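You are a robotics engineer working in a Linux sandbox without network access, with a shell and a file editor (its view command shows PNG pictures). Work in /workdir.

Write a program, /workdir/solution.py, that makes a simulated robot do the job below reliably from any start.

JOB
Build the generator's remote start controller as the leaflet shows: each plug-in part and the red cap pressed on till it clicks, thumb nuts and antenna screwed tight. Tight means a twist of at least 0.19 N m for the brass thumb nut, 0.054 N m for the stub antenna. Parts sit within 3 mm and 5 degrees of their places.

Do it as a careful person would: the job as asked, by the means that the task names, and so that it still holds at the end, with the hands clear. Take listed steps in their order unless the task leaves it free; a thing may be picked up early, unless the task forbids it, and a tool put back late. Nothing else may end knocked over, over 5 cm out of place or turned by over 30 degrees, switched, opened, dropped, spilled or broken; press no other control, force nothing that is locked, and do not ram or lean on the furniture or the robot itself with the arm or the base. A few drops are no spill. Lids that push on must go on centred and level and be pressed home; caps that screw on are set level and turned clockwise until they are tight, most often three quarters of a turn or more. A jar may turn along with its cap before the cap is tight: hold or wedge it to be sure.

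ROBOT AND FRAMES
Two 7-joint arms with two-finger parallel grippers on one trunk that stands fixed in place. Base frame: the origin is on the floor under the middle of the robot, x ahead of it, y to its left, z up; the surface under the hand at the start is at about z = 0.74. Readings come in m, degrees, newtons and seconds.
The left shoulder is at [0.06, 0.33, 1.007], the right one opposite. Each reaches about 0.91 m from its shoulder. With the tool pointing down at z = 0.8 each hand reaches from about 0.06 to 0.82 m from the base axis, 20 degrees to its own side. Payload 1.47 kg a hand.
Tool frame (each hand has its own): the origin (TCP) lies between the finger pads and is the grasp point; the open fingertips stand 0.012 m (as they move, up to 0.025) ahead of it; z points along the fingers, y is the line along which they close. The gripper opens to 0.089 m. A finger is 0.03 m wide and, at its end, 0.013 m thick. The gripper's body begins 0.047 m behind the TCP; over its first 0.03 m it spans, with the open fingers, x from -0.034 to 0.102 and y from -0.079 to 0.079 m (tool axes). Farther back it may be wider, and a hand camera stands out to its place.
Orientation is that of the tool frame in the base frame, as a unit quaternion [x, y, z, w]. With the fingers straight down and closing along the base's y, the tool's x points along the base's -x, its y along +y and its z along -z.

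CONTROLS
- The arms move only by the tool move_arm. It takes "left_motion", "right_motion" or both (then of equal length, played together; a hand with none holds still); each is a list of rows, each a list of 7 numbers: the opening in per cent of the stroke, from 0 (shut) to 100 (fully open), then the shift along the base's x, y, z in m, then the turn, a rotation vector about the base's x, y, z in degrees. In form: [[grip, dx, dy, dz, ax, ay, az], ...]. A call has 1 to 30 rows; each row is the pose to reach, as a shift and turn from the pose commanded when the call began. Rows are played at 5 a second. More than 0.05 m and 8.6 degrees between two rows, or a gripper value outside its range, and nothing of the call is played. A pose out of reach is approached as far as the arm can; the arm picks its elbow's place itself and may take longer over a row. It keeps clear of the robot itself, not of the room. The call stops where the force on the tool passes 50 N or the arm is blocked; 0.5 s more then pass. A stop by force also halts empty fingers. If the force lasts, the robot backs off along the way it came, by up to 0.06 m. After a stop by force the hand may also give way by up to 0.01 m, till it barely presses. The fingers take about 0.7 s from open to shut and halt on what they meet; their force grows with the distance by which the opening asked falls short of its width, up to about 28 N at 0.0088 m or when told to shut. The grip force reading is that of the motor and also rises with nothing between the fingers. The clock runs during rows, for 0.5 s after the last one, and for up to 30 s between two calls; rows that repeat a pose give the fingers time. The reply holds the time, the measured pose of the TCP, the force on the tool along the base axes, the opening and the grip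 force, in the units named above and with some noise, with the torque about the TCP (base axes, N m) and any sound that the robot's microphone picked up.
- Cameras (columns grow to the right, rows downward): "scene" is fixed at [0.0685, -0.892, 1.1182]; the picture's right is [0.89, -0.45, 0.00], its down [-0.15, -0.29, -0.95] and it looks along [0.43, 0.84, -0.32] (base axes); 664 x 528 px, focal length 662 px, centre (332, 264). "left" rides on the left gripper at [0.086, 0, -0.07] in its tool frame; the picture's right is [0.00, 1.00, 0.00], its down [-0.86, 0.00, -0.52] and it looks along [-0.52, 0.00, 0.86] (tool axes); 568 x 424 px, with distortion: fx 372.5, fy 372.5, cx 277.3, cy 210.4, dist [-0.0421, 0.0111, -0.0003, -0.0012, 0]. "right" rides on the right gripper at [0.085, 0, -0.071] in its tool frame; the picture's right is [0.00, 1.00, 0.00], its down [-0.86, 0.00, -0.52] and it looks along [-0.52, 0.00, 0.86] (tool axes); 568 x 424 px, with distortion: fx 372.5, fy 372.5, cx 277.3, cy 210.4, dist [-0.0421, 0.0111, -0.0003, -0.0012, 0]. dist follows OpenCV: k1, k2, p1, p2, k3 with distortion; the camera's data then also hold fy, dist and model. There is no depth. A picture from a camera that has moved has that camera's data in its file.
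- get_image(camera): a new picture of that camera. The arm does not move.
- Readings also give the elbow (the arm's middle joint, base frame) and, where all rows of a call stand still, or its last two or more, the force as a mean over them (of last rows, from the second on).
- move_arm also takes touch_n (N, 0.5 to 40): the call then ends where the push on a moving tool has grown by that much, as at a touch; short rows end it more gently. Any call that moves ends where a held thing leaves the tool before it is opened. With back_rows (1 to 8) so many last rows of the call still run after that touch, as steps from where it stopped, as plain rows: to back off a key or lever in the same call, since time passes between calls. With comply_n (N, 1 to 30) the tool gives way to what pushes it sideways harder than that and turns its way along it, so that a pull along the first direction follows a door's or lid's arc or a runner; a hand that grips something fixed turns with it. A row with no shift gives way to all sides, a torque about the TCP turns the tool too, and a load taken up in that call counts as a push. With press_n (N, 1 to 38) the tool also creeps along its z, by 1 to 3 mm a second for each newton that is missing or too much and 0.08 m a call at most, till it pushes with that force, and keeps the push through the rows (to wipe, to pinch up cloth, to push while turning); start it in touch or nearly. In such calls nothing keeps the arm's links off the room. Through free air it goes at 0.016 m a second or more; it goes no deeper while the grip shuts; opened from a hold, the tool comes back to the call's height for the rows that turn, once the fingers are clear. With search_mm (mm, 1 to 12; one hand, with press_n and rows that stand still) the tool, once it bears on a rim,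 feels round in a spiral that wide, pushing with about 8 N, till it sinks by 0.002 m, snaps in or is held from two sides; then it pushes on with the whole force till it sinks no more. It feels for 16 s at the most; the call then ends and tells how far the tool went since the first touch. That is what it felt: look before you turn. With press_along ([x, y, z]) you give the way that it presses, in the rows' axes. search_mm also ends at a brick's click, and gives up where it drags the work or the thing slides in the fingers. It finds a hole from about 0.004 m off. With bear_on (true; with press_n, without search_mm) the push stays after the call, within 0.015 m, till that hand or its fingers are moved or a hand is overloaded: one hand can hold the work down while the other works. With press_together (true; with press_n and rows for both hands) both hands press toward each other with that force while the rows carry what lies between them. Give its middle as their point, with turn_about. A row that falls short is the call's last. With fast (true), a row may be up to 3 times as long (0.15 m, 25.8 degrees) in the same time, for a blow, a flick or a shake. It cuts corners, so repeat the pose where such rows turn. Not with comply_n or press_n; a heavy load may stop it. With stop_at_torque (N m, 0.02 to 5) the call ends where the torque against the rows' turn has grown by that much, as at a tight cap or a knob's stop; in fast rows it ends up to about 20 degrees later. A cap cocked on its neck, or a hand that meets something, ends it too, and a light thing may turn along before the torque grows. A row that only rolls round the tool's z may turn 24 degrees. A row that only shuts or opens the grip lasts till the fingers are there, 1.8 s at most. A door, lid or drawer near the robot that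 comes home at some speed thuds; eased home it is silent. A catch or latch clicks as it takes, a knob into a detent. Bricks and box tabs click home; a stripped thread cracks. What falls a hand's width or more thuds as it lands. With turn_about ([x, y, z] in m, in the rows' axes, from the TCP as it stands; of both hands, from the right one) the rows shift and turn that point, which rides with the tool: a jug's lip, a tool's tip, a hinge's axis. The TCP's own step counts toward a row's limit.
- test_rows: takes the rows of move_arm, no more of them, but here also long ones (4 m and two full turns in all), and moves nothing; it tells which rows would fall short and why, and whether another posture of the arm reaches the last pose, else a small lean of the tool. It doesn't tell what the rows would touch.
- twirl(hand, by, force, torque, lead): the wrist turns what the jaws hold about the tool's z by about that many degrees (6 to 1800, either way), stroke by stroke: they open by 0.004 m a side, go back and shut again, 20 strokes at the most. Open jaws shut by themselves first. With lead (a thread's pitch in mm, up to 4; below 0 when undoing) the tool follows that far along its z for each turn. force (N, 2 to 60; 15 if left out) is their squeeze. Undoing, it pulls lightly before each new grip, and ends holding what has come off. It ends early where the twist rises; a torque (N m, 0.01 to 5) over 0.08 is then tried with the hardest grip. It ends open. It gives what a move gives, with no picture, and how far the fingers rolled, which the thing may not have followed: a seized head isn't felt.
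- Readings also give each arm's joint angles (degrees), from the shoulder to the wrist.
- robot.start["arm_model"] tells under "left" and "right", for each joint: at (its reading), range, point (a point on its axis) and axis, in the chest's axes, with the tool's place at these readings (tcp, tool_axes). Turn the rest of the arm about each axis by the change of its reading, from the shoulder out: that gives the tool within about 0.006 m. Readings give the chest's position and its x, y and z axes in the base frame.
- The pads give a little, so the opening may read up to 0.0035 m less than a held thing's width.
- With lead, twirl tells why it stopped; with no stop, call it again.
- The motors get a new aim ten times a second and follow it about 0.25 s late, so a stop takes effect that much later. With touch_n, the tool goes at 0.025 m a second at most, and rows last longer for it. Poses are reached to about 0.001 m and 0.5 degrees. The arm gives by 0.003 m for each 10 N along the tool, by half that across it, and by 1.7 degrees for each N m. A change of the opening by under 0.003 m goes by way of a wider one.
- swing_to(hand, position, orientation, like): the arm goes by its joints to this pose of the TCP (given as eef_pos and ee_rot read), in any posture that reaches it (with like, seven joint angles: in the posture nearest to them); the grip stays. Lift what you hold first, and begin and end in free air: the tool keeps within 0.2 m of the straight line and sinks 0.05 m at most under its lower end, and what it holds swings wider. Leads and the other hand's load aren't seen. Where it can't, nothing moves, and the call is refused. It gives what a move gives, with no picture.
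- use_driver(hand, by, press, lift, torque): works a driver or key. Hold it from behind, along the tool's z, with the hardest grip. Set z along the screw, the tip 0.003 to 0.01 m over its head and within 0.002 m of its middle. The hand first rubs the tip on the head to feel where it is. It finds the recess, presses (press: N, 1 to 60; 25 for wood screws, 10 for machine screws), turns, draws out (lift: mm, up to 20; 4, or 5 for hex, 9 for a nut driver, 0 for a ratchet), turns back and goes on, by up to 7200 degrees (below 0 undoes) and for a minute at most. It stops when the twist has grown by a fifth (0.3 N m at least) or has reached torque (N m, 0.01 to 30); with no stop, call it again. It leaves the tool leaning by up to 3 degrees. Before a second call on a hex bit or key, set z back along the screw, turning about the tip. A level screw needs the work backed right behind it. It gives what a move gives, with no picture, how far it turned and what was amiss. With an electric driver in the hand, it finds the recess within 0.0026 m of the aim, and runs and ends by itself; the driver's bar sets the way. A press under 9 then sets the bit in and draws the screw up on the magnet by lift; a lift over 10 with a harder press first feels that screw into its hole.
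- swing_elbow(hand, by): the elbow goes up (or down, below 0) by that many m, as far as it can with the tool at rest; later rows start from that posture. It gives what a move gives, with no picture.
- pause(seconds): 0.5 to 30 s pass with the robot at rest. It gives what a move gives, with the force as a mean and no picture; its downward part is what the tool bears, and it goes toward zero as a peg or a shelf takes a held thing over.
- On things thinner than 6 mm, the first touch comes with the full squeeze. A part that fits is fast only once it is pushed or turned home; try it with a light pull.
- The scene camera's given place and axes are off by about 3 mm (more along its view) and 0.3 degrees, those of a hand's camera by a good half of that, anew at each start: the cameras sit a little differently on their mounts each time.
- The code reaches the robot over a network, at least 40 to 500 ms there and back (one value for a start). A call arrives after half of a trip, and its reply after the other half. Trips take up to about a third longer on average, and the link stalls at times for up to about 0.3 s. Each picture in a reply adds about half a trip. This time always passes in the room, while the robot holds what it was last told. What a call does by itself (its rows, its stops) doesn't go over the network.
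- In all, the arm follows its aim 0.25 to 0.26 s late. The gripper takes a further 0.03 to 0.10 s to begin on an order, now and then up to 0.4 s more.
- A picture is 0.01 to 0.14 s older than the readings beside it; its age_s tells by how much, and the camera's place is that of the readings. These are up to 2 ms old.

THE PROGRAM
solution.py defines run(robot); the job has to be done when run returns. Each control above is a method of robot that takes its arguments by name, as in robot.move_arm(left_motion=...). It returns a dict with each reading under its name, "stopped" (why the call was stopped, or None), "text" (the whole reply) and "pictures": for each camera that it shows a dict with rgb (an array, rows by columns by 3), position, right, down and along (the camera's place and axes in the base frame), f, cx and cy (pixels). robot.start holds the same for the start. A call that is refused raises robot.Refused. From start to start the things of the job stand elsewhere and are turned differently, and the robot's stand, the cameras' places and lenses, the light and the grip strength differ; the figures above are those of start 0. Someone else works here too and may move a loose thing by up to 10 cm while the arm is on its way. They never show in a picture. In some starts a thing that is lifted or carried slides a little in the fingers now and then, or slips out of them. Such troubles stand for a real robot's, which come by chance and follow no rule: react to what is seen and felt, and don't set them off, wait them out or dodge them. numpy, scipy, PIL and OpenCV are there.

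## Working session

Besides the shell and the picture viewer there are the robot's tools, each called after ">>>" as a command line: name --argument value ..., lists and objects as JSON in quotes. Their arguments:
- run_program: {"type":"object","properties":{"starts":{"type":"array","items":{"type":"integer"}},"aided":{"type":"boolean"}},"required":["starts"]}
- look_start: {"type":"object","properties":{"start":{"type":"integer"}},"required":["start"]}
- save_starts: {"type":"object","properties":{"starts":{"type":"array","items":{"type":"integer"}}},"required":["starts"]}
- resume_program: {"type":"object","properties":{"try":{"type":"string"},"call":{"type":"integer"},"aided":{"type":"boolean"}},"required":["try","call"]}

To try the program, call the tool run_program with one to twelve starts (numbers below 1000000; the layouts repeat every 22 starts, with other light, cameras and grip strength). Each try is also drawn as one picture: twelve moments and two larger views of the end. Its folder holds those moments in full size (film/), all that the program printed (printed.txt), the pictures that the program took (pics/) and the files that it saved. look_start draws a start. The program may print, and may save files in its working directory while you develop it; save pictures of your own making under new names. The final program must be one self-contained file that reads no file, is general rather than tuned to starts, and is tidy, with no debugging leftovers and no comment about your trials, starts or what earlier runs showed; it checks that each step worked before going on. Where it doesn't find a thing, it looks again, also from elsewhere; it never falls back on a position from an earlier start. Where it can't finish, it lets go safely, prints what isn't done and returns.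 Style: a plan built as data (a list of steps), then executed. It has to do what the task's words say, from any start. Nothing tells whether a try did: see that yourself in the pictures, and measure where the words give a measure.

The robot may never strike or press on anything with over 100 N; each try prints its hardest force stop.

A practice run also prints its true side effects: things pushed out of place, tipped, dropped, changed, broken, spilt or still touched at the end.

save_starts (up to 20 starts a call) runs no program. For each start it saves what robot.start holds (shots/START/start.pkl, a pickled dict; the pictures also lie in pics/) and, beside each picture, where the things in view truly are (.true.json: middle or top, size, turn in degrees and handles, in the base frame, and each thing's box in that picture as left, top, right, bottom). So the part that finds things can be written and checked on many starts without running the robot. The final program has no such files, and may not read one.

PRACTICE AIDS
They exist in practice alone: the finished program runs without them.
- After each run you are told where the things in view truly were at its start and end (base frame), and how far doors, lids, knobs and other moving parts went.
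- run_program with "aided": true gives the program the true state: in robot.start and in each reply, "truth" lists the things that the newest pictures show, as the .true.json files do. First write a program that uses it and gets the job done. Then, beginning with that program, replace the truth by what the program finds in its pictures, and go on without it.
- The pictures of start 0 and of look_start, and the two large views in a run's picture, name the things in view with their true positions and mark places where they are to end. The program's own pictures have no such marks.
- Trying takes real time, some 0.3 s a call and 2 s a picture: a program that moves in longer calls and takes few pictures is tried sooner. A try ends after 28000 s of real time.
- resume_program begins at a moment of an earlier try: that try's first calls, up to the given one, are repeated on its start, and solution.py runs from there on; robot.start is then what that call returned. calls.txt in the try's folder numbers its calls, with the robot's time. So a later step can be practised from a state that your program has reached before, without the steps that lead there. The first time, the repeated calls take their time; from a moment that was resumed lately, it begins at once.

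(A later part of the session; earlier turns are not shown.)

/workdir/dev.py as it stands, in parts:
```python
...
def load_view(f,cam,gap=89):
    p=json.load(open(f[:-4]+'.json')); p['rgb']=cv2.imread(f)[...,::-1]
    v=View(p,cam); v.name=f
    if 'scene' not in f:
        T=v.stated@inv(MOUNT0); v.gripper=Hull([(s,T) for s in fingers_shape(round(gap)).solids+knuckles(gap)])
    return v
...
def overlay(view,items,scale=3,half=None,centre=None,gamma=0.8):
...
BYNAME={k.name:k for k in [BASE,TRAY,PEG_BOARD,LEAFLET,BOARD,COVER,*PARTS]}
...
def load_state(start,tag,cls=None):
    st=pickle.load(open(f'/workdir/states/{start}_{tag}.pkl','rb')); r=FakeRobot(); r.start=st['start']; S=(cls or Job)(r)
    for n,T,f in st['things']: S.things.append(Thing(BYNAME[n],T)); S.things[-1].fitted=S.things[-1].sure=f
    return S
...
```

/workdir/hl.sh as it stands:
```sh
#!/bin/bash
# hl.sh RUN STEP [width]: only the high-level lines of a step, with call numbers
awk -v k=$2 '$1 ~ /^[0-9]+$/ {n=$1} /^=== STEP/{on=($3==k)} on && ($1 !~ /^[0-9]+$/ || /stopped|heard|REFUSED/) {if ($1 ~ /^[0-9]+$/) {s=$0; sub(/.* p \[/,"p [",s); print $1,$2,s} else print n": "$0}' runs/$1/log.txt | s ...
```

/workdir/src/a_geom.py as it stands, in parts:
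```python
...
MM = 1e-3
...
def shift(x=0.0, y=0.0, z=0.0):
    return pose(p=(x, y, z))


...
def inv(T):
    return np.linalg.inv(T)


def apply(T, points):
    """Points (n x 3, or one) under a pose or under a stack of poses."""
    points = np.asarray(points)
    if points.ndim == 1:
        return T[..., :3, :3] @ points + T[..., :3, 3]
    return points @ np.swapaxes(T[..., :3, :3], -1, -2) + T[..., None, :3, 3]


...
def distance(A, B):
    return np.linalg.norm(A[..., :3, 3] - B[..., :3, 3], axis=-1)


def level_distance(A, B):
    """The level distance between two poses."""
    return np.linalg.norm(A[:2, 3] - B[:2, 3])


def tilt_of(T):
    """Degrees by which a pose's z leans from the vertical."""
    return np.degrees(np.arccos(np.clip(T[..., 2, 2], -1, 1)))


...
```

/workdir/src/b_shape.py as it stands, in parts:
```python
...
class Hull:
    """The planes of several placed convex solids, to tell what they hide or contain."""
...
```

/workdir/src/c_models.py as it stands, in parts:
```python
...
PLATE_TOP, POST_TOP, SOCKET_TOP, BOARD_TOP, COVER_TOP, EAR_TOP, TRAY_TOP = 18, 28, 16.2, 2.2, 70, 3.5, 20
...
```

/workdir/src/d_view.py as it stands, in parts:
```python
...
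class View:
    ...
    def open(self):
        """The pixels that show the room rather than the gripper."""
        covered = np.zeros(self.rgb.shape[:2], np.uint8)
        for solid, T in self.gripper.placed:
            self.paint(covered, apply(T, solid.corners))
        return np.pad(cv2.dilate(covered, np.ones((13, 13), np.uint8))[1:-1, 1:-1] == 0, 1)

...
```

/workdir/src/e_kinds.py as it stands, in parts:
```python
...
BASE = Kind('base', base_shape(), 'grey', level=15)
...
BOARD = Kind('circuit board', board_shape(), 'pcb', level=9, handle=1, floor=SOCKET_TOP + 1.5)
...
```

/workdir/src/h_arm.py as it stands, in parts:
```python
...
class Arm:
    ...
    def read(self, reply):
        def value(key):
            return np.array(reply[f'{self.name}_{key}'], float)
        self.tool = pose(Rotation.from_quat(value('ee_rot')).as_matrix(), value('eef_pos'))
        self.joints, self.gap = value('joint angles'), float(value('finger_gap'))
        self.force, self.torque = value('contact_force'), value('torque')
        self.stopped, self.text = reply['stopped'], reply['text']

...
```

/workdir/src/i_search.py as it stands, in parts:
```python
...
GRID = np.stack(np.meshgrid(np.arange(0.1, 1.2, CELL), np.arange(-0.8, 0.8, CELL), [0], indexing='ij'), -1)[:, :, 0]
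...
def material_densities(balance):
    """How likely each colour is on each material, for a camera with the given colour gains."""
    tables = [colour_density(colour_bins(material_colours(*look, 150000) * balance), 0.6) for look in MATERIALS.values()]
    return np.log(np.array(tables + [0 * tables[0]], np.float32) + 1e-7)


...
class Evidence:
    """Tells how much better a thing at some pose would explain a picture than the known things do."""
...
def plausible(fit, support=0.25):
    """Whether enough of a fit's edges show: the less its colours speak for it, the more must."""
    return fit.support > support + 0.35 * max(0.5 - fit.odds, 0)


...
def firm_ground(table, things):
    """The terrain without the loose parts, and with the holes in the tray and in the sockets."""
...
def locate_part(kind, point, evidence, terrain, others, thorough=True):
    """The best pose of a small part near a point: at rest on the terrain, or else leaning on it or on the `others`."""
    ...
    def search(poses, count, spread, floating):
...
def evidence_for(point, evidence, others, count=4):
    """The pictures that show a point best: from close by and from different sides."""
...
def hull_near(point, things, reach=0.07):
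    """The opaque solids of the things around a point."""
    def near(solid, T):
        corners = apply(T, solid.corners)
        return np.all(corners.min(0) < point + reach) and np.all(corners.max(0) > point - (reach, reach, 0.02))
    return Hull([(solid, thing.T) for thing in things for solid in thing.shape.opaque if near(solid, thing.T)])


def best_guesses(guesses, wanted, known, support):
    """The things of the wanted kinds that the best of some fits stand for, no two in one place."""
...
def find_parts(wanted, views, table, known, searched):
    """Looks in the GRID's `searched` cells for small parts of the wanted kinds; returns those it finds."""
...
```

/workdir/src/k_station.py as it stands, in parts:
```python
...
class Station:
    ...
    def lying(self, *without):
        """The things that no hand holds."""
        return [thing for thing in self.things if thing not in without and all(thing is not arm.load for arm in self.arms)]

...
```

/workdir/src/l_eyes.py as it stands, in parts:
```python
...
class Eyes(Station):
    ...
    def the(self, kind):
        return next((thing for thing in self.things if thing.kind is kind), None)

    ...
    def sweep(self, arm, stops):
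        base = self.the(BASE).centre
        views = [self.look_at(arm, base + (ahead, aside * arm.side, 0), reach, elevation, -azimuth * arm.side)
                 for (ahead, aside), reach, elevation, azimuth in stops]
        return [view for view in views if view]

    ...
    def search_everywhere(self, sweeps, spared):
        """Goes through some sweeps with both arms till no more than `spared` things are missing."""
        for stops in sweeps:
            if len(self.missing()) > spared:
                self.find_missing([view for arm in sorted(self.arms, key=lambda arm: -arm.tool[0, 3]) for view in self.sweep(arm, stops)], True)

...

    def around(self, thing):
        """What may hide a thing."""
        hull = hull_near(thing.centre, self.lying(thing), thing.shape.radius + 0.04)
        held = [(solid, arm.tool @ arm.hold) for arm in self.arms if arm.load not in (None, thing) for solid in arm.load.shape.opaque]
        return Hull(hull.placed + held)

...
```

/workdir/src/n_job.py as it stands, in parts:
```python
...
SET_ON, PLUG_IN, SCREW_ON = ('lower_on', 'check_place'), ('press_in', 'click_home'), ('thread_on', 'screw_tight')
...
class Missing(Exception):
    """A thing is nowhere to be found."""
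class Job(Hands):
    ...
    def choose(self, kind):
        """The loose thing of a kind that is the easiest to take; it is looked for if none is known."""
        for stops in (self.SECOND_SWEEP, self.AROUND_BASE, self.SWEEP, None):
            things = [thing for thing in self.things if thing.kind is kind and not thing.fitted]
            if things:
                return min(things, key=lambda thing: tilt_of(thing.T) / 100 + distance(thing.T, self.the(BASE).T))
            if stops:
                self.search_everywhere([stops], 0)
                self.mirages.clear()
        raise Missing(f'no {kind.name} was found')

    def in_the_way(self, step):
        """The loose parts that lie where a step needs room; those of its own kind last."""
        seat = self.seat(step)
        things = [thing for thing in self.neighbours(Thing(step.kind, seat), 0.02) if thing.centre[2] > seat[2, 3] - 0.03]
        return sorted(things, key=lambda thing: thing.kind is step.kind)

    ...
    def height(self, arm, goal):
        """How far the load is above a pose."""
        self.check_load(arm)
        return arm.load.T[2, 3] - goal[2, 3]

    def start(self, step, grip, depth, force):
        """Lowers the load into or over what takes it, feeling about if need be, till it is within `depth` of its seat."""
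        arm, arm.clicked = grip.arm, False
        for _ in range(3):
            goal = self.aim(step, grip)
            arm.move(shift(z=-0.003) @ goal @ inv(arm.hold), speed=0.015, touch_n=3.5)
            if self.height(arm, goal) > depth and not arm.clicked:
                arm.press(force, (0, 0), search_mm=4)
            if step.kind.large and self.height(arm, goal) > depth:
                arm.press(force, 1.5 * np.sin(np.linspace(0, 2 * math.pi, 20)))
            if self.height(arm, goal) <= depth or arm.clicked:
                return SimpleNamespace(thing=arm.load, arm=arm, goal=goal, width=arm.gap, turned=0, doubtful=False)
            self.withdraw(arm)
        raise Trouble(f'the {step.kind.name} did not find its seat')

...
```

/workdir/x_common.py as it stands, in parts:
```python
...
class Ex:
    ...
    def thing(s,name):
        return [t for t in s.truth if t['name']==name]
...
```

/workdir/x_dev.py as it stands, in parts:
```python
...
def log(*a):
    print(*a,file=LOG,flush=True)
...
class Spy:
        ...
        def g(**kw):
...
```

```bash
cd /workdir; python3 - <<'E'
def sub(f,a,b,n=1):
    s=open(f).read(); assert s.count(a)==n,(f,a,s.count(a)); open(f,'w').write(s.replace(a,b))
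N='src/n_job.py'
sub(N,'''            if self.height(arm, goal) > depth and not arm.clicked:
''','''            if (self.height(arm, goal) > depth or step.way is PLUG_IN) and not arm.clicked:
''')
sub(N,'''            if self.height(arm, goal) <= depth or arm.clicked:
''','''            if self.height(arm, goal) <= depth and level_distance(arm.load.T, goal) < 4.5 * MM or arm.clicked:
''')
E
cat > t43.py <<'E'
from dev import *
def ctx(run,start,tag,a,b):
    st=pickle.load(open(f'/workdir/states/{start}_{tag}.pkl','rb')); S=load_state(start,tag); cams={}
    for arm,(fix,bal,room,*_) in zip(S.arms,st['arms']):
        arm.camera.fix,arm.camera.balance,arm.camera.room=fix,bal,room; arm.camera.materials=material_densities(bal); cams[arm.name]=arm.camera
    gaps={};g={'l':89,'r':89}
    for l in open(f'runs/{run}/log.txt'):
        w=l.split()
        if w and w[0].isdigit():
            m=re.search(r' g (-?[\d.]+)',l)
            if m: g[w[2]]=float(m[1])
            elif w[1]=='pic': gaps[int(w[0])]=g[w[2]]
    fs=[(int(os.path.basename(f).split('_')[0]),f) for f in sorted(glob.glob(f'/workdir/runs/{run}/pics/*.png')) if 'scene' not in f]
    return S,[load_view(f,cams[f[:-4].split('_')[-1]],gaps.get(n,89)) for n,f in fs if a<=n<=b]
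if __name__=='__main__':
    run,tag,a,b,name=sys.argv[1:6]; S,V=ctx(run,int(run.split('start')[1]),tag,int(a),int(b)); k=BYNAME[name]; c=np.array(eval(sys.argv[6]))*MM
    S.things.remove(min([t for t in S.things if t.kind is k and not t.fitted],key=lambda t:np.linalg.norm(t.centre-np.array(eval(sys.argv[7] if len(sys.argv)>7 else sys.argv[6]))*MM)))
    import dev; lp=locate_part
    def spy(kind,point,ev,terrain,others,thorough=True):
        f=lp(kind,point,ev,terrain,others,thorough)
        if np.linalg.norm(point-c)<0.04: print('pt',(point*1e3).round(),thorough,len(ev),(apply(f.T,kind.shape.middle)*1e3).round(),round(float(tilt_of(f.T))),'odds %.2f sup %.2f area %.0f merit %.0f'%(f.odds,f.support,f.area,f.merit))
        return f
    dev.locate_part=spy
    found=find_parts([k],V,0.74,S.things,np.linalg.norm(GRID[...,:2]-c[:2],axis=2)<0.16); print(len(V),[(t.centre*1e3).round() for t in found])
    cv2.imwrite('v/a.jpg',np.hstack([overlay(v,[(t.shape,t.T) for t in found] or [(k.shape,shift(0,0,-5))],3,50,c) for v in V[:4]]))
E
python3 t43.py 029_start172 s3 465 482 'green blade fuse' '(550,-5,780)'
```

```text
2 []
```

View /workdir/v/a.jpg

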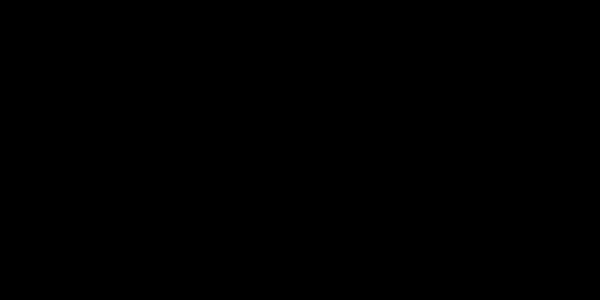

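```bash
cd /workdir; ls runs/029_start172/pics | grep png | sed -n '1,5p;100,106p'; ls runs/029_start172/pics | grep -c png; grep -c " pic " runs/029_start172/log.txt; grep -n " pic " runs/029_start172/log.txt | awk -F: '{print $2}' | sed -n '1,3p;97,103p'; cat /tmp/s1 /tmp/s2 | cut -c1-300
```

```text
000_left.png
000_right.png
000_scene.png
005_right.png
009_right.png
133_left.png
1349_right.png
1352_right.png
1357_right.png
1377_right.png
1391_right.png
1394_right.png
323
320
4 pic r
7 pic r
10 pic r
554 pic r
557 pic r
560 pic r
563 pic r
566 pic r
569 pic r
573 pic r
0 base [0.49 0.05] takes 28 cpu 86
  6: SLIDE r0 w33 F0.3 s2 by -12,-18,25 fus87:r32/55 w29 f0.6 s5 
11 base [ 0.54 -0.  ] takes 28 cpu 91
  0: nut0:l0/0 w25 f1.7 s6 ->(0.50,0.52) nut0:r10/10 w25 f1.7 s6 ->(0.52,-0.52) nut0:l0/0 w25 f1.7 s6 ->(0.64,0.52) rel0:r0/0 w28 f1.7 s6 ->(0.52,-0.33) boa0:l0/0 w24 f1.2 s6 
```

```bash
cd /workdir; ls runs/029_start172/pics | grep png | sort -n | awk -F_ '$1>455 && $1<500' | tr '\n' ' '; awk '$2=="pic" && $1>455 && $1<500' runs/029_start172/log.txt | tr '\n' ' '; sed -n '455,470p' runs/029_start172/calls.txt | cut -c1-80
```

```text
463_right.png 479_right.png 482_right.png 485_right.png 496_right.png 498_right.png 461 pic r 464 pic r 468 pic r 471 pic r 474 pic r 477 pic r 480 pic r 483 pic r 486 pic r 489 pic r 492 pic r 495 pic r 498 pic r 455 1400.3 s swing_to
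456 1401.6 s move_arm
457 1403.2 s move_arm
458 1406.1 s swing_to
459 1407.2 s move_arm
460 1407.5 s get_image
461 1412.8 s swing_to
462 1413.9 s move_arm
463 1414.3 s get_image
464 1417.8 s move_arm
465 1423.2 s swing_to
466 1424.3 s move_arm
467 1424.6 s get_image
468 1431.9 s swing_to
469 1433.0 s move_arm
470 1433.4 s get_image
```

```bash
cd /workdir; python3 - <<'E'
s=open('t43.py').read()
a=s.index("    fs=[(int"); b=s.index("    return S,")
s=s[:a]+"    fs=list(zip(sorted(gaps),sorted([f for f in glob.glob(f'/workdir/runs/{run}/pics/*.png') if '/000_' not in f],key=lambda f:int(os.path.basename(f).split('_')[0]))))\n"+s[b:]
open('t43.py','w').write(s)
E
python3 t43.py 029_start172 s3 465 478 'green blade fuse' '(550,-5,780)'
```

```text
4 []
```

View /workdir/v/a.jpg

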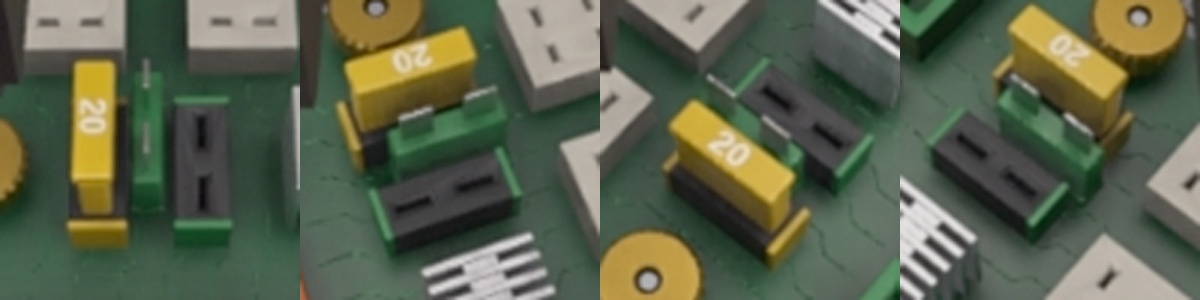

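```bash
cd /workdir; cat > t44.py <<'E'
from t43 import *
S,V=ctx('029_start172',172,'s3',465,478); k=BYNAME['green blade fuse']
S.things.remove([t for t in S.things if t.kind is k][0])
ev=[Evidence(v,S.things) for v in V]; terrain=firm_ground(0.74,S.things); B=S.the(BOARD).T
t0=time.time(); out=[]
for x in range(-72,-20,12):
  for y in range(-60,61,12):
    p=apply(B,MM*np.array([x,y,14.])); others=hull_near(p,S.things); near=evidence_for(p+0.015*Z,ev,others)
    f=locate_part(k,p,near,terrain,others,False); out.append((f.support,f.odds,f.area,f.merit,*(apply(inv(B)@f.T,k.shape.middle)*1e3),tilt_of(f.T)))
print(time.time()-t0,len(out)); A=np.array(out); print(A[np.argsort(-A[:,0])[:8]].round(2))
E
python3 t44.py;  cat /tmp/s1 /tmp/s2 | cut -c1-300
```

```text
0 base [0.49 0.05] takes 28 cpu 86
  6: SLIDE r0 w33 F0.3 s2 by -12,-18,25 fus87:r32/55 w29 f0.6 s5 
1 base [0.5  0.05] takes 23 cpu 52

11 base [ 0.54 -0.  ] takes 28 cpu 91
  0: nut0:l0/0 w25 f1.7 s6 ->(0.50,0.52) nut0:r10/10 w25 f1.7 s6 ->(0.52,-0.52) nut0:l0/0 w25 f1.7 s6 ->(0.64,0.52) rel0:r0/0 w28 f1.7 s6 ->(0.52,-0.33) boa0:l0/0 w24 f1.2 s6 Traceback (most recent call last):
  File "/workdir/t44.py", line 9, in <module>
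    f=locate_part(k,p,near,terrain,others,False); out.append((f.support,f.odds,f.area,f.merit,*(apply(inv(B)@f.T,k.shape.middle)*1e3),tilt_of(f.T)))
  File "/workdir/src/i_search.py", line 281, in locate_part
    at_rest = search(placed(resting, point + offsets), 24 if thorough else 10, np.r_[3 * MM, 3 * MM, 0, 0, 0, 0.15], False)
  File "/workdir/src/i_search.py", line 270, in search
    scores = full_merit(evidence, shape, settle(poses, floating), 3)
  File "/workdir/src/i_search.py", line 126, in full_merit
    found, total = sum(e.edges(shape, poses, blur) for e in evidence)
    ^^^^^^^^^^^^
TypeError: cannot unpack non-iterable int object
```

```bash
cd /workdir; sed -i 's/near=evidence_for(p+0.015\*Z,ev,others)/near=evidence_for(p+0.015*Z,ev,others) or ev/' t44.py; python3 t44.py
```

```text
63.28321647644043 55
[[   0.43   -0.18 1330.89 1777.18  -46.15    4.8    18.55  180.  ]
 [   0.43   -0.18 1330.89 1781.23  -46.14    4.8    18.55  180.  ]
 [   0.43   -0.15 1330.89 1794.56  -46.23    4.75   18.55  180.  ]
 [   0.43   -0.17 1330.89 1764.94  -46.16    4.75   18.55  180.  ]
 [   0.42   -0.24 1212.29 1375.19  -46.26    4.75   18.55  180.  ]
 [   0.37   -1.91  925.51 -706.06  -22.7   -76.01    6.35  180.  ]
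 [   0.37   -1.43  874.06 -828.66  -37.07   65.46   18.62    0.  ]
 [   0.34   -0.23  990.4   612.82  -65.67  -49.94   32.72  180.  ]]
```

```bash
cd /workdir; python3 - <<'E'
def sub(f,a,b,n=1):
    s=open(f).read(); assert s.count(a)==n,(f,a,s.count(a)); open(f,'w').write(s.replace(a,b))
sub('src/i_search.py',"    return fit.support > support + 0.35 * max(0.5 - fit.odds, 0)\n","    return fit.support > support + min(0.35 * max(0.5 - fit.odds, 0), 0.12 if fit.merit > fit.area else 1)\n")
sub('src/l_eyes.py','''    def around(self, thing):''','''    def comb_board(self, kind):
        """Looks for a part all over the board by its shape, since its colour may not stand out there."""
        evidence = [Evidence(view, self.lying()) for arm in self.arms for view in self.sweep(arm, self.AROUND_BASE[:2])]
        points = apply(self.the(BOARD).T, MM * np.array([(x, y, SOCKET_TOP) for x in range(-90, 91, 12) for y in range(-60, 61, 12)]))
        ground = firm_ground(self.table, self.lying())
        guesses = [(kind, locate_part(kind, point, evidence, ground, Hull([]), False)) for point in points if evidence]
        self.things += best_guesses(guesses, [kind], self.lying(), 0.25)

    def around(self, thing):''')
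s=open('src/n_job.py').read(); a=s.index("        for stops in (self.SECOND_SWEEP, self.AROUND_BASE"); b=s.index("    def in_the_way")
s=s[:a]+'''        def loose():
            return [thing for thing in self.things if thing.kind is kind and not thing.fitted]

        for stops in (self.SECOND_SWEEP, self.AROUND_BASE, self.SWEEP):
            if not loose():
                self.search_everywhere([stops], 0)
                self.mirages.clear()
            if not loose() and stops is self.AROUND_BASE and not kind.large:
                self.comb_board(kind)
        if not loose():
            raise Missing(f'no {kind.name} was found')
        return min(loose(), key=lambda thing: tilt_of(thing.T) / 100 + distance(thing.T, self.the(BASE).T))

'''+s[b:]
open('src/n_job.py','w').write(s)
E
./hl.sh 029_start183 17 | tail -22 | cut -c1-140; ./hl.sh 029_start170 13 | head -40| cut -c1-140
```

```text
2091: RELEASE nut [522.01 -331.12 776.89 -90.78 52.09 90.6]
2099: INSPECT nut at [517.0 -325.0 772.0] tilt 90 moved 5.0 support 0.32 cpu 4 
2099: TAKE nut right tilt 30 60 firm 1.24 slack 0.006 width 0.025 goal [520.56 -324.66 760.0] 0
2102: THERE True 525 0.5 0.41 
2110 swing p [453.6 -339.1 820.0] F [0.5 -4.4 -0.5] g 0 22.9 stopped (right hand): the held thing left the tool
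2110: TRAVEL the right arm did not get where it was sent right [517.44 -342.39 822.19 -99.84 -83.78 -57.65] [-58.0 31.0 36.0 123.0 47.0 61.0
2110: RECOVER the nut is not where it was
2123: INSPECT nut at [480 -344.0 770.0] tilt 67.5 moved 11.0 support 0.27 cpu 4 
2123: TAKE nut right tilt 38 30 firm 1.2 slack 0.006 width 0.025 goal [520.56 -324.66 760.0] 0
2126: THERE False 424 1.6 0.06 
2126: RECOVER the nut is not where it was
2139: INSPECT nut at [483.0 -351.0 770.0] tilt 138.8 moved 0 support -0.04 cpu 4 
2139: RECOVER the nut is not where it was
2152: INSPECT nut at [483.0 -350 766.0] tilt 15.1 moved 0 support 0.09 cpu 4 
2152: RECOVER the nut is not where it was
2165: INSPECT nut at [483.0 -350 769.0] tilt 142.3 moved 0 support -0.01 cpu 5 
2165: RECOVER the nut is not where it was
2264: INSPECT nut at [482.0 -342.0 772.0] tilt 90 moved 0 support 0.05 cpu 5 
2264: RECOVER the nut is not where it was
2363: INSPECT nut at [479.0 -343.0 773.0] tilt 114.2 moved 0 support 0.09 cpu 4 
2363: GAVE UP the nut is not where it was
2363: RECOVER None
927: === STEP 13 cube relay cpu 684
933: INSPECT cube relay at [369.0 -295.0 760.0] tilt 0 moved 1.0 support 0.54 cpu 11 TRUTH d [0 -0.5 -0.0] tilt 0/0 yaw 33/33
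933: TAKE cube relay right tilt 5 5 firm 1.36 slack 0.006 width 0.022 goal [540.89 26.25 784.2] 0
936: THERE True 734 2.3 0.4 TRUTH d [0 -0.5 -0.0] tilt 0/0 yaw 33/33
943: HOLD [-0.4 -0.3 0 0 0.8 0.1] 732 1.2 0.46 TRUTH d [0.3 -0.4 -0.3] tilt 1/0 yaw 90/90
947 move_ p [546.2 27.2 830.7] F [-0.2 -0.1 -0.8] g 21.5 27.3 STOP4: TOUCH; 
947: HEIGHT 7.0 off [1.2 1.4]
949: HEIGHT 2.5 off [1.7 1.9]
953: RELEASE cube relay [542.48 28.1 786.22 -0.73 3.3 90.0]
961: RISE None 2 1935 1.9 0.15 TRUTH d [-1.1 -1.7 -1.9] tilt 0/4 yaw 90/90
961: RECOVER the cube relay is not where it was
975: INSPECT cube relay at [542.0 28.0 803.0] tilt 3.4 moved 0 support 0.25 cpu 11 TRUTH d [-0.1 -0.1 4.6] tilt 3/4 yaw -91/90
975: RECOVER the cube relay is not where it was
988: INSPECT cube relay at [540 29.0 804.0] tilt 0 moved 0 support 0.12 cpu 12 TRUTH d [-2.2 0.8 6.1] tilt 0/4 yaw -90/90
988: RECOVER the cube relay is not where it was
996: INSPECT cube relay at [399.0 -439.0 751.0] tilt 90 moved 0.4 support 0.48 cpu 11 TRUTH d [-0.3 -0.2 -0.1] tilt 90/90 yaw -87/156
996: TAKE cube relay right tilt 30 60 firm 1.37 slack 0.006 width 0.028 goal [548.65 -345.3 768.0] 0
999: THERE True 764 3.8 0.57 TRUTH d [-0.3 -0.2 -0.1] tilt 90/90 yaw -87/156
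1006 swing_to 1006 swing_to REFUSED it found no way there; nothing moved
1015: HOLD [-0.1 0.2 0.1 -0.2 -0.6 -0.2] 609 0.8 0.4 TRUTH d [0 -0.4 -0.6] tilt 1/0 yaw 60/-120
1016 move_ p [539.0 -362.4 790.1] F [-0.1 -0.2 -0.7] g 28.0 27.5 STOP17: TOUCH; 
1016: RELEASE cube relay [549.29 -344.66 767.59 -0.18 0.25 60.11]
1026: INSPECT cube relay at [549.0 -344.0 780.0] tilt 0 moved 0.8 support 0.58 cpu 7 TRUTH d [0 0 -0.0] tilt 0/0 yaw 62/-120
1026: TAKE cube relay right tilt 0 0 firm 1.58 slack 0.006 width 0.022 goal [540.89 26.25 784.2] 0
1028: THERE True 686 2.4 0.55 TRUTH d [0 0 -0.0] tilt 0/0 yaw 62/-120
1035: TRAVEL the right arm did not get where it was sent right [539.87 26.26 852.19 0.31 180.01 -0.0] [8.0 36.0 36.0 93.0 -24.0 58.0 -129.0]
1035: RECOVER the right arm did not get where it was sent
1038: HOLD [-0.4 0.2 0.8 0.1 1.6 -0.1] 790 2.0 0.49 TRUTH d [0.8 -0.1 -0.6] tilt 2/0 yaw 62/-118
1039 move_ p [548.0 -342.6 799.2] F [0.7 -1.1 -0.1] g 21.5 28.0 STOP17: TOUCH; 
1039: RELEASE cube relay [549.8 -343.35 767.47 0.13 0.06 61.39]
1047: INSPECT cube relay at [550 -343.0 780.0] tilt 0 moved 0.6 support 0.61 cpu 7 TRUTH d [-0.5 -0.5 -0.0] tilt 0/0 yaw 62/-119
1047: TAKE cube relay right tilt 0 0 firm 1.68 slack 0.006 width 0.028 goal [540.89 26.25 784.2] 0
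1050: THERE True 764 3.0 0.6 TRUTH d [-0.5 -0.5 -0.0] tilt 0/0 yaw 62/-119
1058: HOLD [-0.6 0.5 4.5 -0.1 10.7 0.0] 977 2.4 0.39 TRUTH d [0.3 -0.9 -1.1] tilt 11/1 yaw -90/90
1060: HOLD [0.6 -0.2 0.3 0.1 0.4 0.1] 977 1.2 0.23 TRUTH d [0.4 -0.3 -2.1] tilt 0/13 yaw -90/90
1062 move_ p [541.3 33.6 829.7] F [-1.3 -1.0 1.8] g 28.0 28.0 STOP2: TOUCH; 
1062: HEIGHT 13.7 off [0.9 4.6]
1063 move_ p [539.7 30.2 829.8] F [2.3 0.5 -1.0] g 28.0 28.2 went: [-0.0015 -0.0034 0.0001] STOP2: it sank and bears again or is held from t
1064: HEIGHT 13.8 off [0.  1.9]
1068: HOLD [-0.1 -0.1 0 0.3 1.7 0.0] 977 0.7 0.06 TRUTH d [0.2 4.1 -9.8] tilt 2/24 yaw -90/90
```

```bash
ps aux | grep -E "python|sim" | head; for f in /tmp/s1 /tmp/s2; do echo == $f; cut -c1-300 $f | tail -40; done; cd /workdir; wc -l src/*.py; cat mk.sh; cat x_all.py 2>/dev/null || cat src/x_all.py
```

```text
agent    10368  0.0  0.0   7696  3244 ?        S    01:49   0:00 timeout 1100 python3 sim.py 0 1 2 3 4 5 6 8 9 10
agent    10369  0.0  0.0   7696  3244 ?        S    01:49   0:00 timeout 1100 python3 sim.py 11 12 13 14 15 16 18 19 20 21
agent    10688  0.0  0.0   4320  2644 ?        S    01:54   0:00 grep -E python|sim
== /tmp/s1
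0 base [0.49 0.05] takes 28 cpu 86
  6: SLIDE r0 w33 F0.3 s2 by -12,-18,25 fus87:r32/55 w29 f0.6 s5 
1 base [0.5  0.05] takes 23 cpu 52

== /tmp/s2
11 base [ 0.54 -0.  ] takes 28 cpu 91
  0: nut0:l0/0 w25 f1.7 s6 ->(0.50,0.52) nut0:r10/10 w25 f1.7 s6 ->(0.52,-0.52) nut0:l0/0 w25 f1.7 s6 ->(0.64,0.52) rel0:r0/0 w28 f1.7 s6 ->(0.52,-0.33) boa0:l0/0 w24 f1.2 s6 
12 base [ 0.45 -0.1 ] takes 26 cpu 74
  0: cap0:r0/0 w38 f1.7 s6 ->(0.42,-0.43) nut0:l0/0 w25 f1.7 s5 ->(0.54,0.42) rel0:r0/0 w22 f1.7 s6 ->(0.50,-0.50) boa0:l0/0 w24 f1.2 s6 
  6: GLIDE10 fus87:r32/55 w29 f0.7 s6 
   116 src/a_geom.py
   199 src/b_shape.py
   154 src/c_models.py
   209 src/d_view.py
    70 src/e_kinds.py
    99 src/f_terrain.py
    65 src/g_kin.py
   153 src/h_arm.py
   386 src/i_search.py
   256 src/j_grips.py
   136 src/k_station.py
   214 src/l_eyes.py
   178 src/m_hands.py
   355 src/n_job.py
  2590 total
#!/bin/bash
cd /workdir
( echo "import os; os.environ['OMP_NUM_THREADS']=os.environ['OPENBLAS_NUM_THREADS']='1'"; cat src/[a-y]_*.py x_dev.py "$@" ) > solution.py
python3 -m py_compile solution.py && wc -l solution.py
@guarded
def run(robot):
    spy=Spy(robot); spy.first=robot.start; S=Dev(spy); S.TRIES=8; bad=[]
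    S.survey(); log('SURVEYED',spy.last['time_s'],'cpu',round(time.process_time()),'missing',[k.name for k in S.missing()]); save(S,spy,'s-1')
    for t in S.things: log('THING',t.name,(t.centre*1e3).round().tolist(),round(float(tilt_of(t.T))))
    for k,step in enumerate(PLAN):
        log('=== STEP',k,step.kind.name,'cpu',round(time.process_time()),'wall',round(time.time()-T0))
        try: S.carry_out(step); save(S,spy,f's{k}')
        except Exception as e:
            log('GAVE UP',e,traceback.format_exc()[-500:]); bad.append(k); break
    print('ALL DONE' if not bad else f'GAVE UP {bad}')
    S.finish(); log('END cpu',round(time.process_time()),'wall',round(time.time()-T0))
```

```bash
pkill -f "sim.py"; cd /workdir; cat x_dev.py; ./mk.sh x_all.py; python3 -m pyflakes solution.py 2>/dev/null | head -20
```

```text
# ======================= development harness
import time,json,os,pickle,traceback
cv2.setNumThreads(1)
LOG=open('log.txt','w')
T0=time.time()
def log(*a):
    print(*a,file=LOG,flush=True)
np.set_printoptions(precision=4,suppress=True,linewidth=200)
START=int(os.getcwd().split('start')[-1].split('_')[0]) if 'start' in os.getcwd() else 0
KINDS={k.name:k for k in [BOARD,COVER,RELAY,NUT,CAP,ANTENNA,*FUSES.values(),*BLOCKS.values(),*MODULES.values()]}
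class Spy:
    """logs every call"""
    def __init__(s,robot):
        s.robot=robot; s.Refused=robot.Refused; s.start=robot.start; s.n=0; s.truths=[]; s.truth=robot.start.get('truth'); s.pics=[]; s.last=robot.start
    def __getattr__(s,name):
        f=getattr(s.robot,name)
        def g(**kw):
            s.n+=1
            h=kw.get('hand') or kw.get('camera') or ('left' if 'left_motion' in kw else 'right')
            if h=='scene': h='right'
            try: r=f(**kw)
            except s.Refused as e:
                log(s.n,name,'REFUSED',e); raise
            if name!='get_image': s.last=r
            extra=[l for l in r['text'].split('\n') if l.strip() and not l.startswith(('left_','right_','chest','time_s','left j','right j'))]
            opts={k:(np.round(v,3).tolist() if not isinstance(v,(str,bool)) else v) for k,v in kw.items() if 'motion' not in k and k not in('hand','camera','position','orientation','like')}
            rows=kw.get(h+'_motion')
            if rows: opts['n']=len(rows); opts['to']=[round(rows[-1][0])]+np.round(np.array(rows[-1][1:])*[1e3,1e3,1e3,1,1,1],1).tolist()
            if name=='get_image':
                log(s.n,'pic',h[0])
                s.pics.append((s.n,h,s.last[h+'_finger_gap']))
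                if r.get('truth') is not None: s.truth=r['truth']; s.truths.append((s.n,r['truth']))
            else:
                log(s.n,name[:5],h[0],r['time_s'],opts or '','p',(np.array(r[h+'_eef_pos'])*1e3).round(1).tolist(),'F',list(r[h+'_contact_force']),'T',list(r[h+'_torque']),'g',round(r[h+'_finger_gap']*1e3,1),r[h+'_grasp_force'],*[e.replace('the commanded pose now lies on the row\'s line, as far along as the tool got','').replace('the force on the tool changed by as much as was asked','TOUCH') for e in extra])
            return r
        return g
def saved_truth():
    th={}
    for c in ['scene','left','right']:
        for t in json.load(open(f'/workdir/shots/{START%22}/pics/000_{c}.true.json'))['things']: th[(t['name'],tuple(t['centre']))]=t
    return list(th.values())
def rough_world(st):
    """things from the saved truth, upright guesses"""
    for t in saved_truth():
        k=KINDS[t['name']]
        R=rot(Z,t['yaw'])@rot(Y,t['tilt'])
        st.things.append(Thing(k,pose(R,t['centre'])@shift(*-k.shape.middle)))
    cover=[t for t in st.things if t.kind is COVER][0]
    c=cover.centre
    base=Thing(BASE,pose(rot(Z,-90),(c[0]-0.235,c[1],0.74)))
    st.things+=[base,Thing(LEAFLET,pose(rot(Z,-90),(c[0]+0.10,c[1],0.74))),Thing(TRAY,base.T@shift(0.32,0.01))]
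    return base
BYNAME={k.name:k for k in [BASE,TRAY,PEG_BOARD,LEAFLET,BOARD,COVER,*PARTS]}
def mm(T): return (step_between(np.eye(4),T)*np.r_[[1000]*3,[57.3]*3]).round(2).tolist()
def save(S,spy,tag):
    st=dict(n=spy.n,table=S.table,things=[(t.name,t.T,t.fitted) for t in S.things],start=spy.first,
            arms=[(a.camera.fix,a.camera.balance,a.camera.room,a.mount,a.opening,S.things.index(a.load) if a.load else None,a.hold) for a in S.arms])
    pickle.dump(st,open(f'/workdir/states/{START}_{tag}.pkl','wb')); log('SAVED',tag,'call',spy.n)
def restore(robot,tag,cls):
    st=pickle.load(open(f'/workdir/states/{START}_{tag}.pkl','rb'))
    spy=Spy(robot); now=spy.start; spy.start=spy.first=st['start']; S=cls(spy); spy.n=st['n']
    S.table=st['table']; S.things=[]
    for n,T,f in st['things']: S.things.append(Thing(BYNAME[n],T)); S.things[-1].fitted=S.things[-1].sure=f
    r=robot.pause(seconds=0.5); spy.n+=1; spy.last=r
    for a,(fix,bal,room,mount,op,load,hold) in zip(S.arms,st['arms']):
        a.camera.fix,a.camera.balance,a.camera.room,a.mount,a.opening,a.hold=fix,bal,room,mount,op,hold
        a.camera.materials=material_densities(bal); a.load=None if load is None else S.things[load]; a.read(r)
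    return spy,S
def known_world(robot,cls):
    spy=Spy(robot); spy.first=robot.start; S=cls(spy); C=pickle.load(open('/workdir/cal.pkl','rb'))[START]
    S.table=0.74
    S.things=[Thing(BYNAME[n],T) for n,T in C['things']+pickle.load(open('/workdir/parts.pkl','rb'))[START]]
    for a in S.arms:
        a.camera.fix,a.camera.balance=C[a.name][1:]
        learn_colours(a.camera,[View(robot.start['pictures'][a.name],a.camera)])
    return spy,S
def seat(kind,k=0):
    if kind is RELAY: return shift(RELAY_X[k]*MM,RELAY_Y*MM,SOCKET_TOP*MM)
    for D,Xs,y in ((FUSES,FUSE_X,0),(BLOCKS,BLOCK_X,FRONT_Y),(MODULES,MODULE_X,FRONT_Y)):
        for c,kk in D.items():
            if kk is kind: return shift(Xs[c]*MM,y*MM,SOCKET_TOP*MM)
def shot(view,things,tag,scale=2):
    im=cv2.resize(view.rgb[...,::-1],None,fx=scale,fy=scale,interpolation=cv2.INTER_CUBIC)
    for k,t in enumerate(things):
        s,T=t.shape,t.T
        seen=s.edges_seen(apply(inv(T),view.eye)); P=s.edges.points[seen]; d=s.edges.spans[seen]*0.25
        ok=view.shows(apply(T,P))
        a=(view.project(apply(T,P-d))+0.5)*scale-0.5; b=(view.project(apply(T,P+d))+0.5)*scale-0.5
        for p,q in zip(a[ok],b[ok]): cv2.line(im,tuple((p*16).astype(int)),tuple((q*16).astype(int)),(255,255,0) if k==0 else (255,0,255),1,cv2.LINE_AA,4)
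    c=((view.project(things[0].centre)+0.5)*scale).astype(int); h=150 if not things[0].kind.large else 2000
    cv2.imwrite(f'o_{tag}.jpg',im[max(c[1]-h,0):max(c[1]+h,10),max(c[0]-h,0):max(c[0]+h,10)][::-1,::-1] if 0<c[0]<1100 and 0<c[1]<840 else im)
def vs_truth(spy,thing):
    c=[t for t in spy.truth or () if t['name']==thing.name]
    if not c: return ''
    t=min(c,key=lambda t:np.linalg.norm(t['centre']-thing.centre))
    return f"TRUTH d {((thing.centre-t['centre'])*1e3).round(1).tolist()} tilt {tilt_of(thing.T):.0f}/{t['tilt']} yaw {yaw_of(thing.T):.0f}/{t['yaw']:.0f}"
def pack(v,S):
    return dict(png=cv2.imencode('.png',v.rgb)[1],stated=v.stated,f=v.f,centre=v.centre,dist=v.dist,cam=int(v.camera is S.right.camera),gripper=[(s.__dict__,T) for s,T in v.gripper.placed])
class Dev(Job):
    """the job with logs and overlays"""
    def n(s): return s.left.robot.n
    def vs(s,thing): return vs_truth(s.left.robot,thing)
    def inspect(s,thing):
        T=thing.T; t0=time.process_time()
        s.seen=None
        try: Job.inspect(s,thing)
        finally:
          if s.seen:
            sup=s.support(thing,thing.T,s.seen) if thing.kind.large else assess(thing.shape,thing.T,[Evidence(v,s.lying(thing)) for v in s.seen]).support
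            log('INSPECT',thing.name,'at',(thing.centre*1e3).round().tolist(),'tilt',round(float(tilt_of(thing.T)),1),'moved',round(float(distance(T,thing.T))*1e3,1),'support',round(float(sup),2),'cpu',round(time.process_time()-t0),s.vs(thing))
            for k,v in enumerate(s.seen): shot(v,[thing],f'{s.n():03d}_insp{k}')
            s.dump('insp',thing,T,s.seen)
    def close_views(s,arm,thing):
        s.seen=Job.close_views(s,arm,thing); return s.seen
    def slide(s,thing,grip):
        d=step_between(thing.T@shift(*thing.shape.middle),grip.goal@shift(*thing.shape.middle))
        log('SLIDE',thing.name,grip.arm.name,'tilt',round(180-float(tilt_of(grip.start@grip.pose))),'firm',round(grip.firmness,2),'slack',grip.slack,'width',grip.width,'by',(d*np.r_[[1e3]*3,[57.3]*3]).round().tolist())
        Job.slide(s,thing,grip)
    def travel(s,arm,target,joints):
        try: Job.travel(s,arm,target,joints)
        except Trouble as e: log('TRAVEL',e,arm.name,mm(target),joints.round().tolist(),arm.joints.round().tolist()); raise
    def take(s,thing,grip):
        log('TAKE',thing.name,grip.arm.name,'tilt',round(180-float(tilt_of(grip.start@grip.pose))),round(180-float(tilt_of(grip.goal@grip.pose))),'firm',round(grip.firmness,2),'slack',grip.slack,'width',grip.width,'goal',mm(grip.goal)[:3],round(float(tilt_of(grip.goal))))
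        Job.take(s,thing,grip)
    def still_there(s,thing,view):
        ok=Job.still_there(s,thing,view)
        if not ok: s.dump('there',thing,thing.T,[view]); shot(view,[thing],f'{s.n():03d}_there')
        if not thing.kind.large:
            f=assess(thing.shape,thing.T,[Evidence(view,s.lying(thing))]); log('THERE',ok,round(float(f.area)),round(float(f.odds),1),round(float(f.support),2),s.vs(thing))
        else: log('THERE',ok,round(s.support(thing,thing.T,[view]),2),s.vs(thing))
        return ok
    def find_rise(s,placed):
        t=placed.thing; s.seen=None
        try: return Job.find_rise(s,placed)
        finally:
          if s.seen:
            f=assess(t.shape,t.T,[Evidence(view,s.lying(t)) for view in s.seen]); log('RISE',((t.T[:3,3]-placed.goal[:3,3])*1e3).round(1).tolist(),len(s.seen),round(float(f.area)),round(float(f.odds),1),round(float(f.support),2),s.vs(t))
            shot(s.seen[0],[t],f'{s.n():03d}_rise'); s.dump('rise',t,placed.goal,s.seen)
    def check_host(s,step):
        h=s.the(step.host); T=h.T; Job.check_host(s,step)
        if T is not h.T: log('HOST',h.name,(step_between(T,h.T)*np.r_[[1000]*3,[57.3]*3]).round(1).tolist(),round(s.support(h,h.T,s.seen),2),s.vs(h))
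    def glide(s,arm,target,joints):
        r=Job.glide(s,arm,target,joints)
        if not r or not arm.load or distance(arm.tool,target)>3*MM or np.abs(arm.joints-joints).max()>35: log('GLIDE',r,bool(arm.load),round(float(distance(arm.tool,target))*1e3),joints.round().tolist(),arm.joints.round().tolist())
        return r
    def search_everywhere(s,sweeps,spared):
        if len(s.missing())>spared: log('SEARCH',[k.name for k in s.missing()])
        Job.search_everywhere(s,sweeps,spared)
    def dump(s,tag,thing,T,views,**more):
        pickle.dump(dict(name=thing.name,T=T,views=[pack(v,s) for v in views],things=[(t.name,t.T,t.fitted) for t in s.lying(thing)],truth=s.left.robot.truth,
            cams=[(a.camera.fix,a.camera.balance) for a in s.arms],**more),open(f'd_{s.n():04d}_{tag}.pkl','wb'))
    def longest_roll(s,placed,tips):
        r=Job.longest_roll(s,placed,tips); log('ROLL',round(yaw_of(r[0])),r[1]); return r
    def twist(s,*a,**k):
        r=Job.twist(s,*a,**k); log('TWIST',r); return r
    def push(s,arm,thing):
        log('PUSH'); Job.push(s,arm,thing)
    def measure_hold(s,arm):
        h=arm.hold; pic=arm.picture; views=[]
        arm.picture=lambda:(views.append(pic()),views[-1])[1]
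        try: Job.measure_hold(s,arm)
        finally: del arm.picture
        t=arm.load; s.dump('hold',t,arm.tool@h,views,tool=arm.tool,source=arm.source); f=assess(t.shape,t.T,[Evidence(views[0],s.lying(),True)])
        log('HOLD',(step_between(h@shift(*t.shape.middle),arm.hold@shift(*t.shape.middle))*np.r_[[1000]*3,[57.3]*3]).round(1).tolist(),round(float(f.area)),round(float(f.odds),1),round(float(f.support),2),s.vs(t)); shot(views[0],[t],f'{s.n():03d}_hold')
    def height(s,arm,goal):
        h=Job.height(s,arm,goal); log('HEIGHT',round(h*1e3,1),'off',((arm.load.T[:2,3]-goal[:2,3])*1e3).round(1)); return h
    def release(s,arm,slack):
        log('RELEASE',arm.load.name,mm(arm.tool@arm.hold)); Job.release(s,arm,slack)
    def recover(s,trouble):
        log('RECOVER',trouble)
        if isinstance(trouble,ValueError): log(''.join(traceback.format_exception(trouble)))
        Job.recover(s,trouble)
def do_steps(S,spy,steps):
    for k in steps:
        step=PLAN[k]; log('=== STEP',k,step.kind.name,'cpu',round(time.process_time()))
        try: S.carry_out(step)
        except Trouble as e: log('GAVE UP',e); print('GAVE UP',k,e); S.recover(None)
        save(S,spy,f's{k}')
    S.finish()
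def guarded(f):
    def run(robot):
        try: f(robot)
        except Exception: log(traceback.format_exc()); print(traceback.format_exc()[-600:])
    return run
2788 solution.py
```

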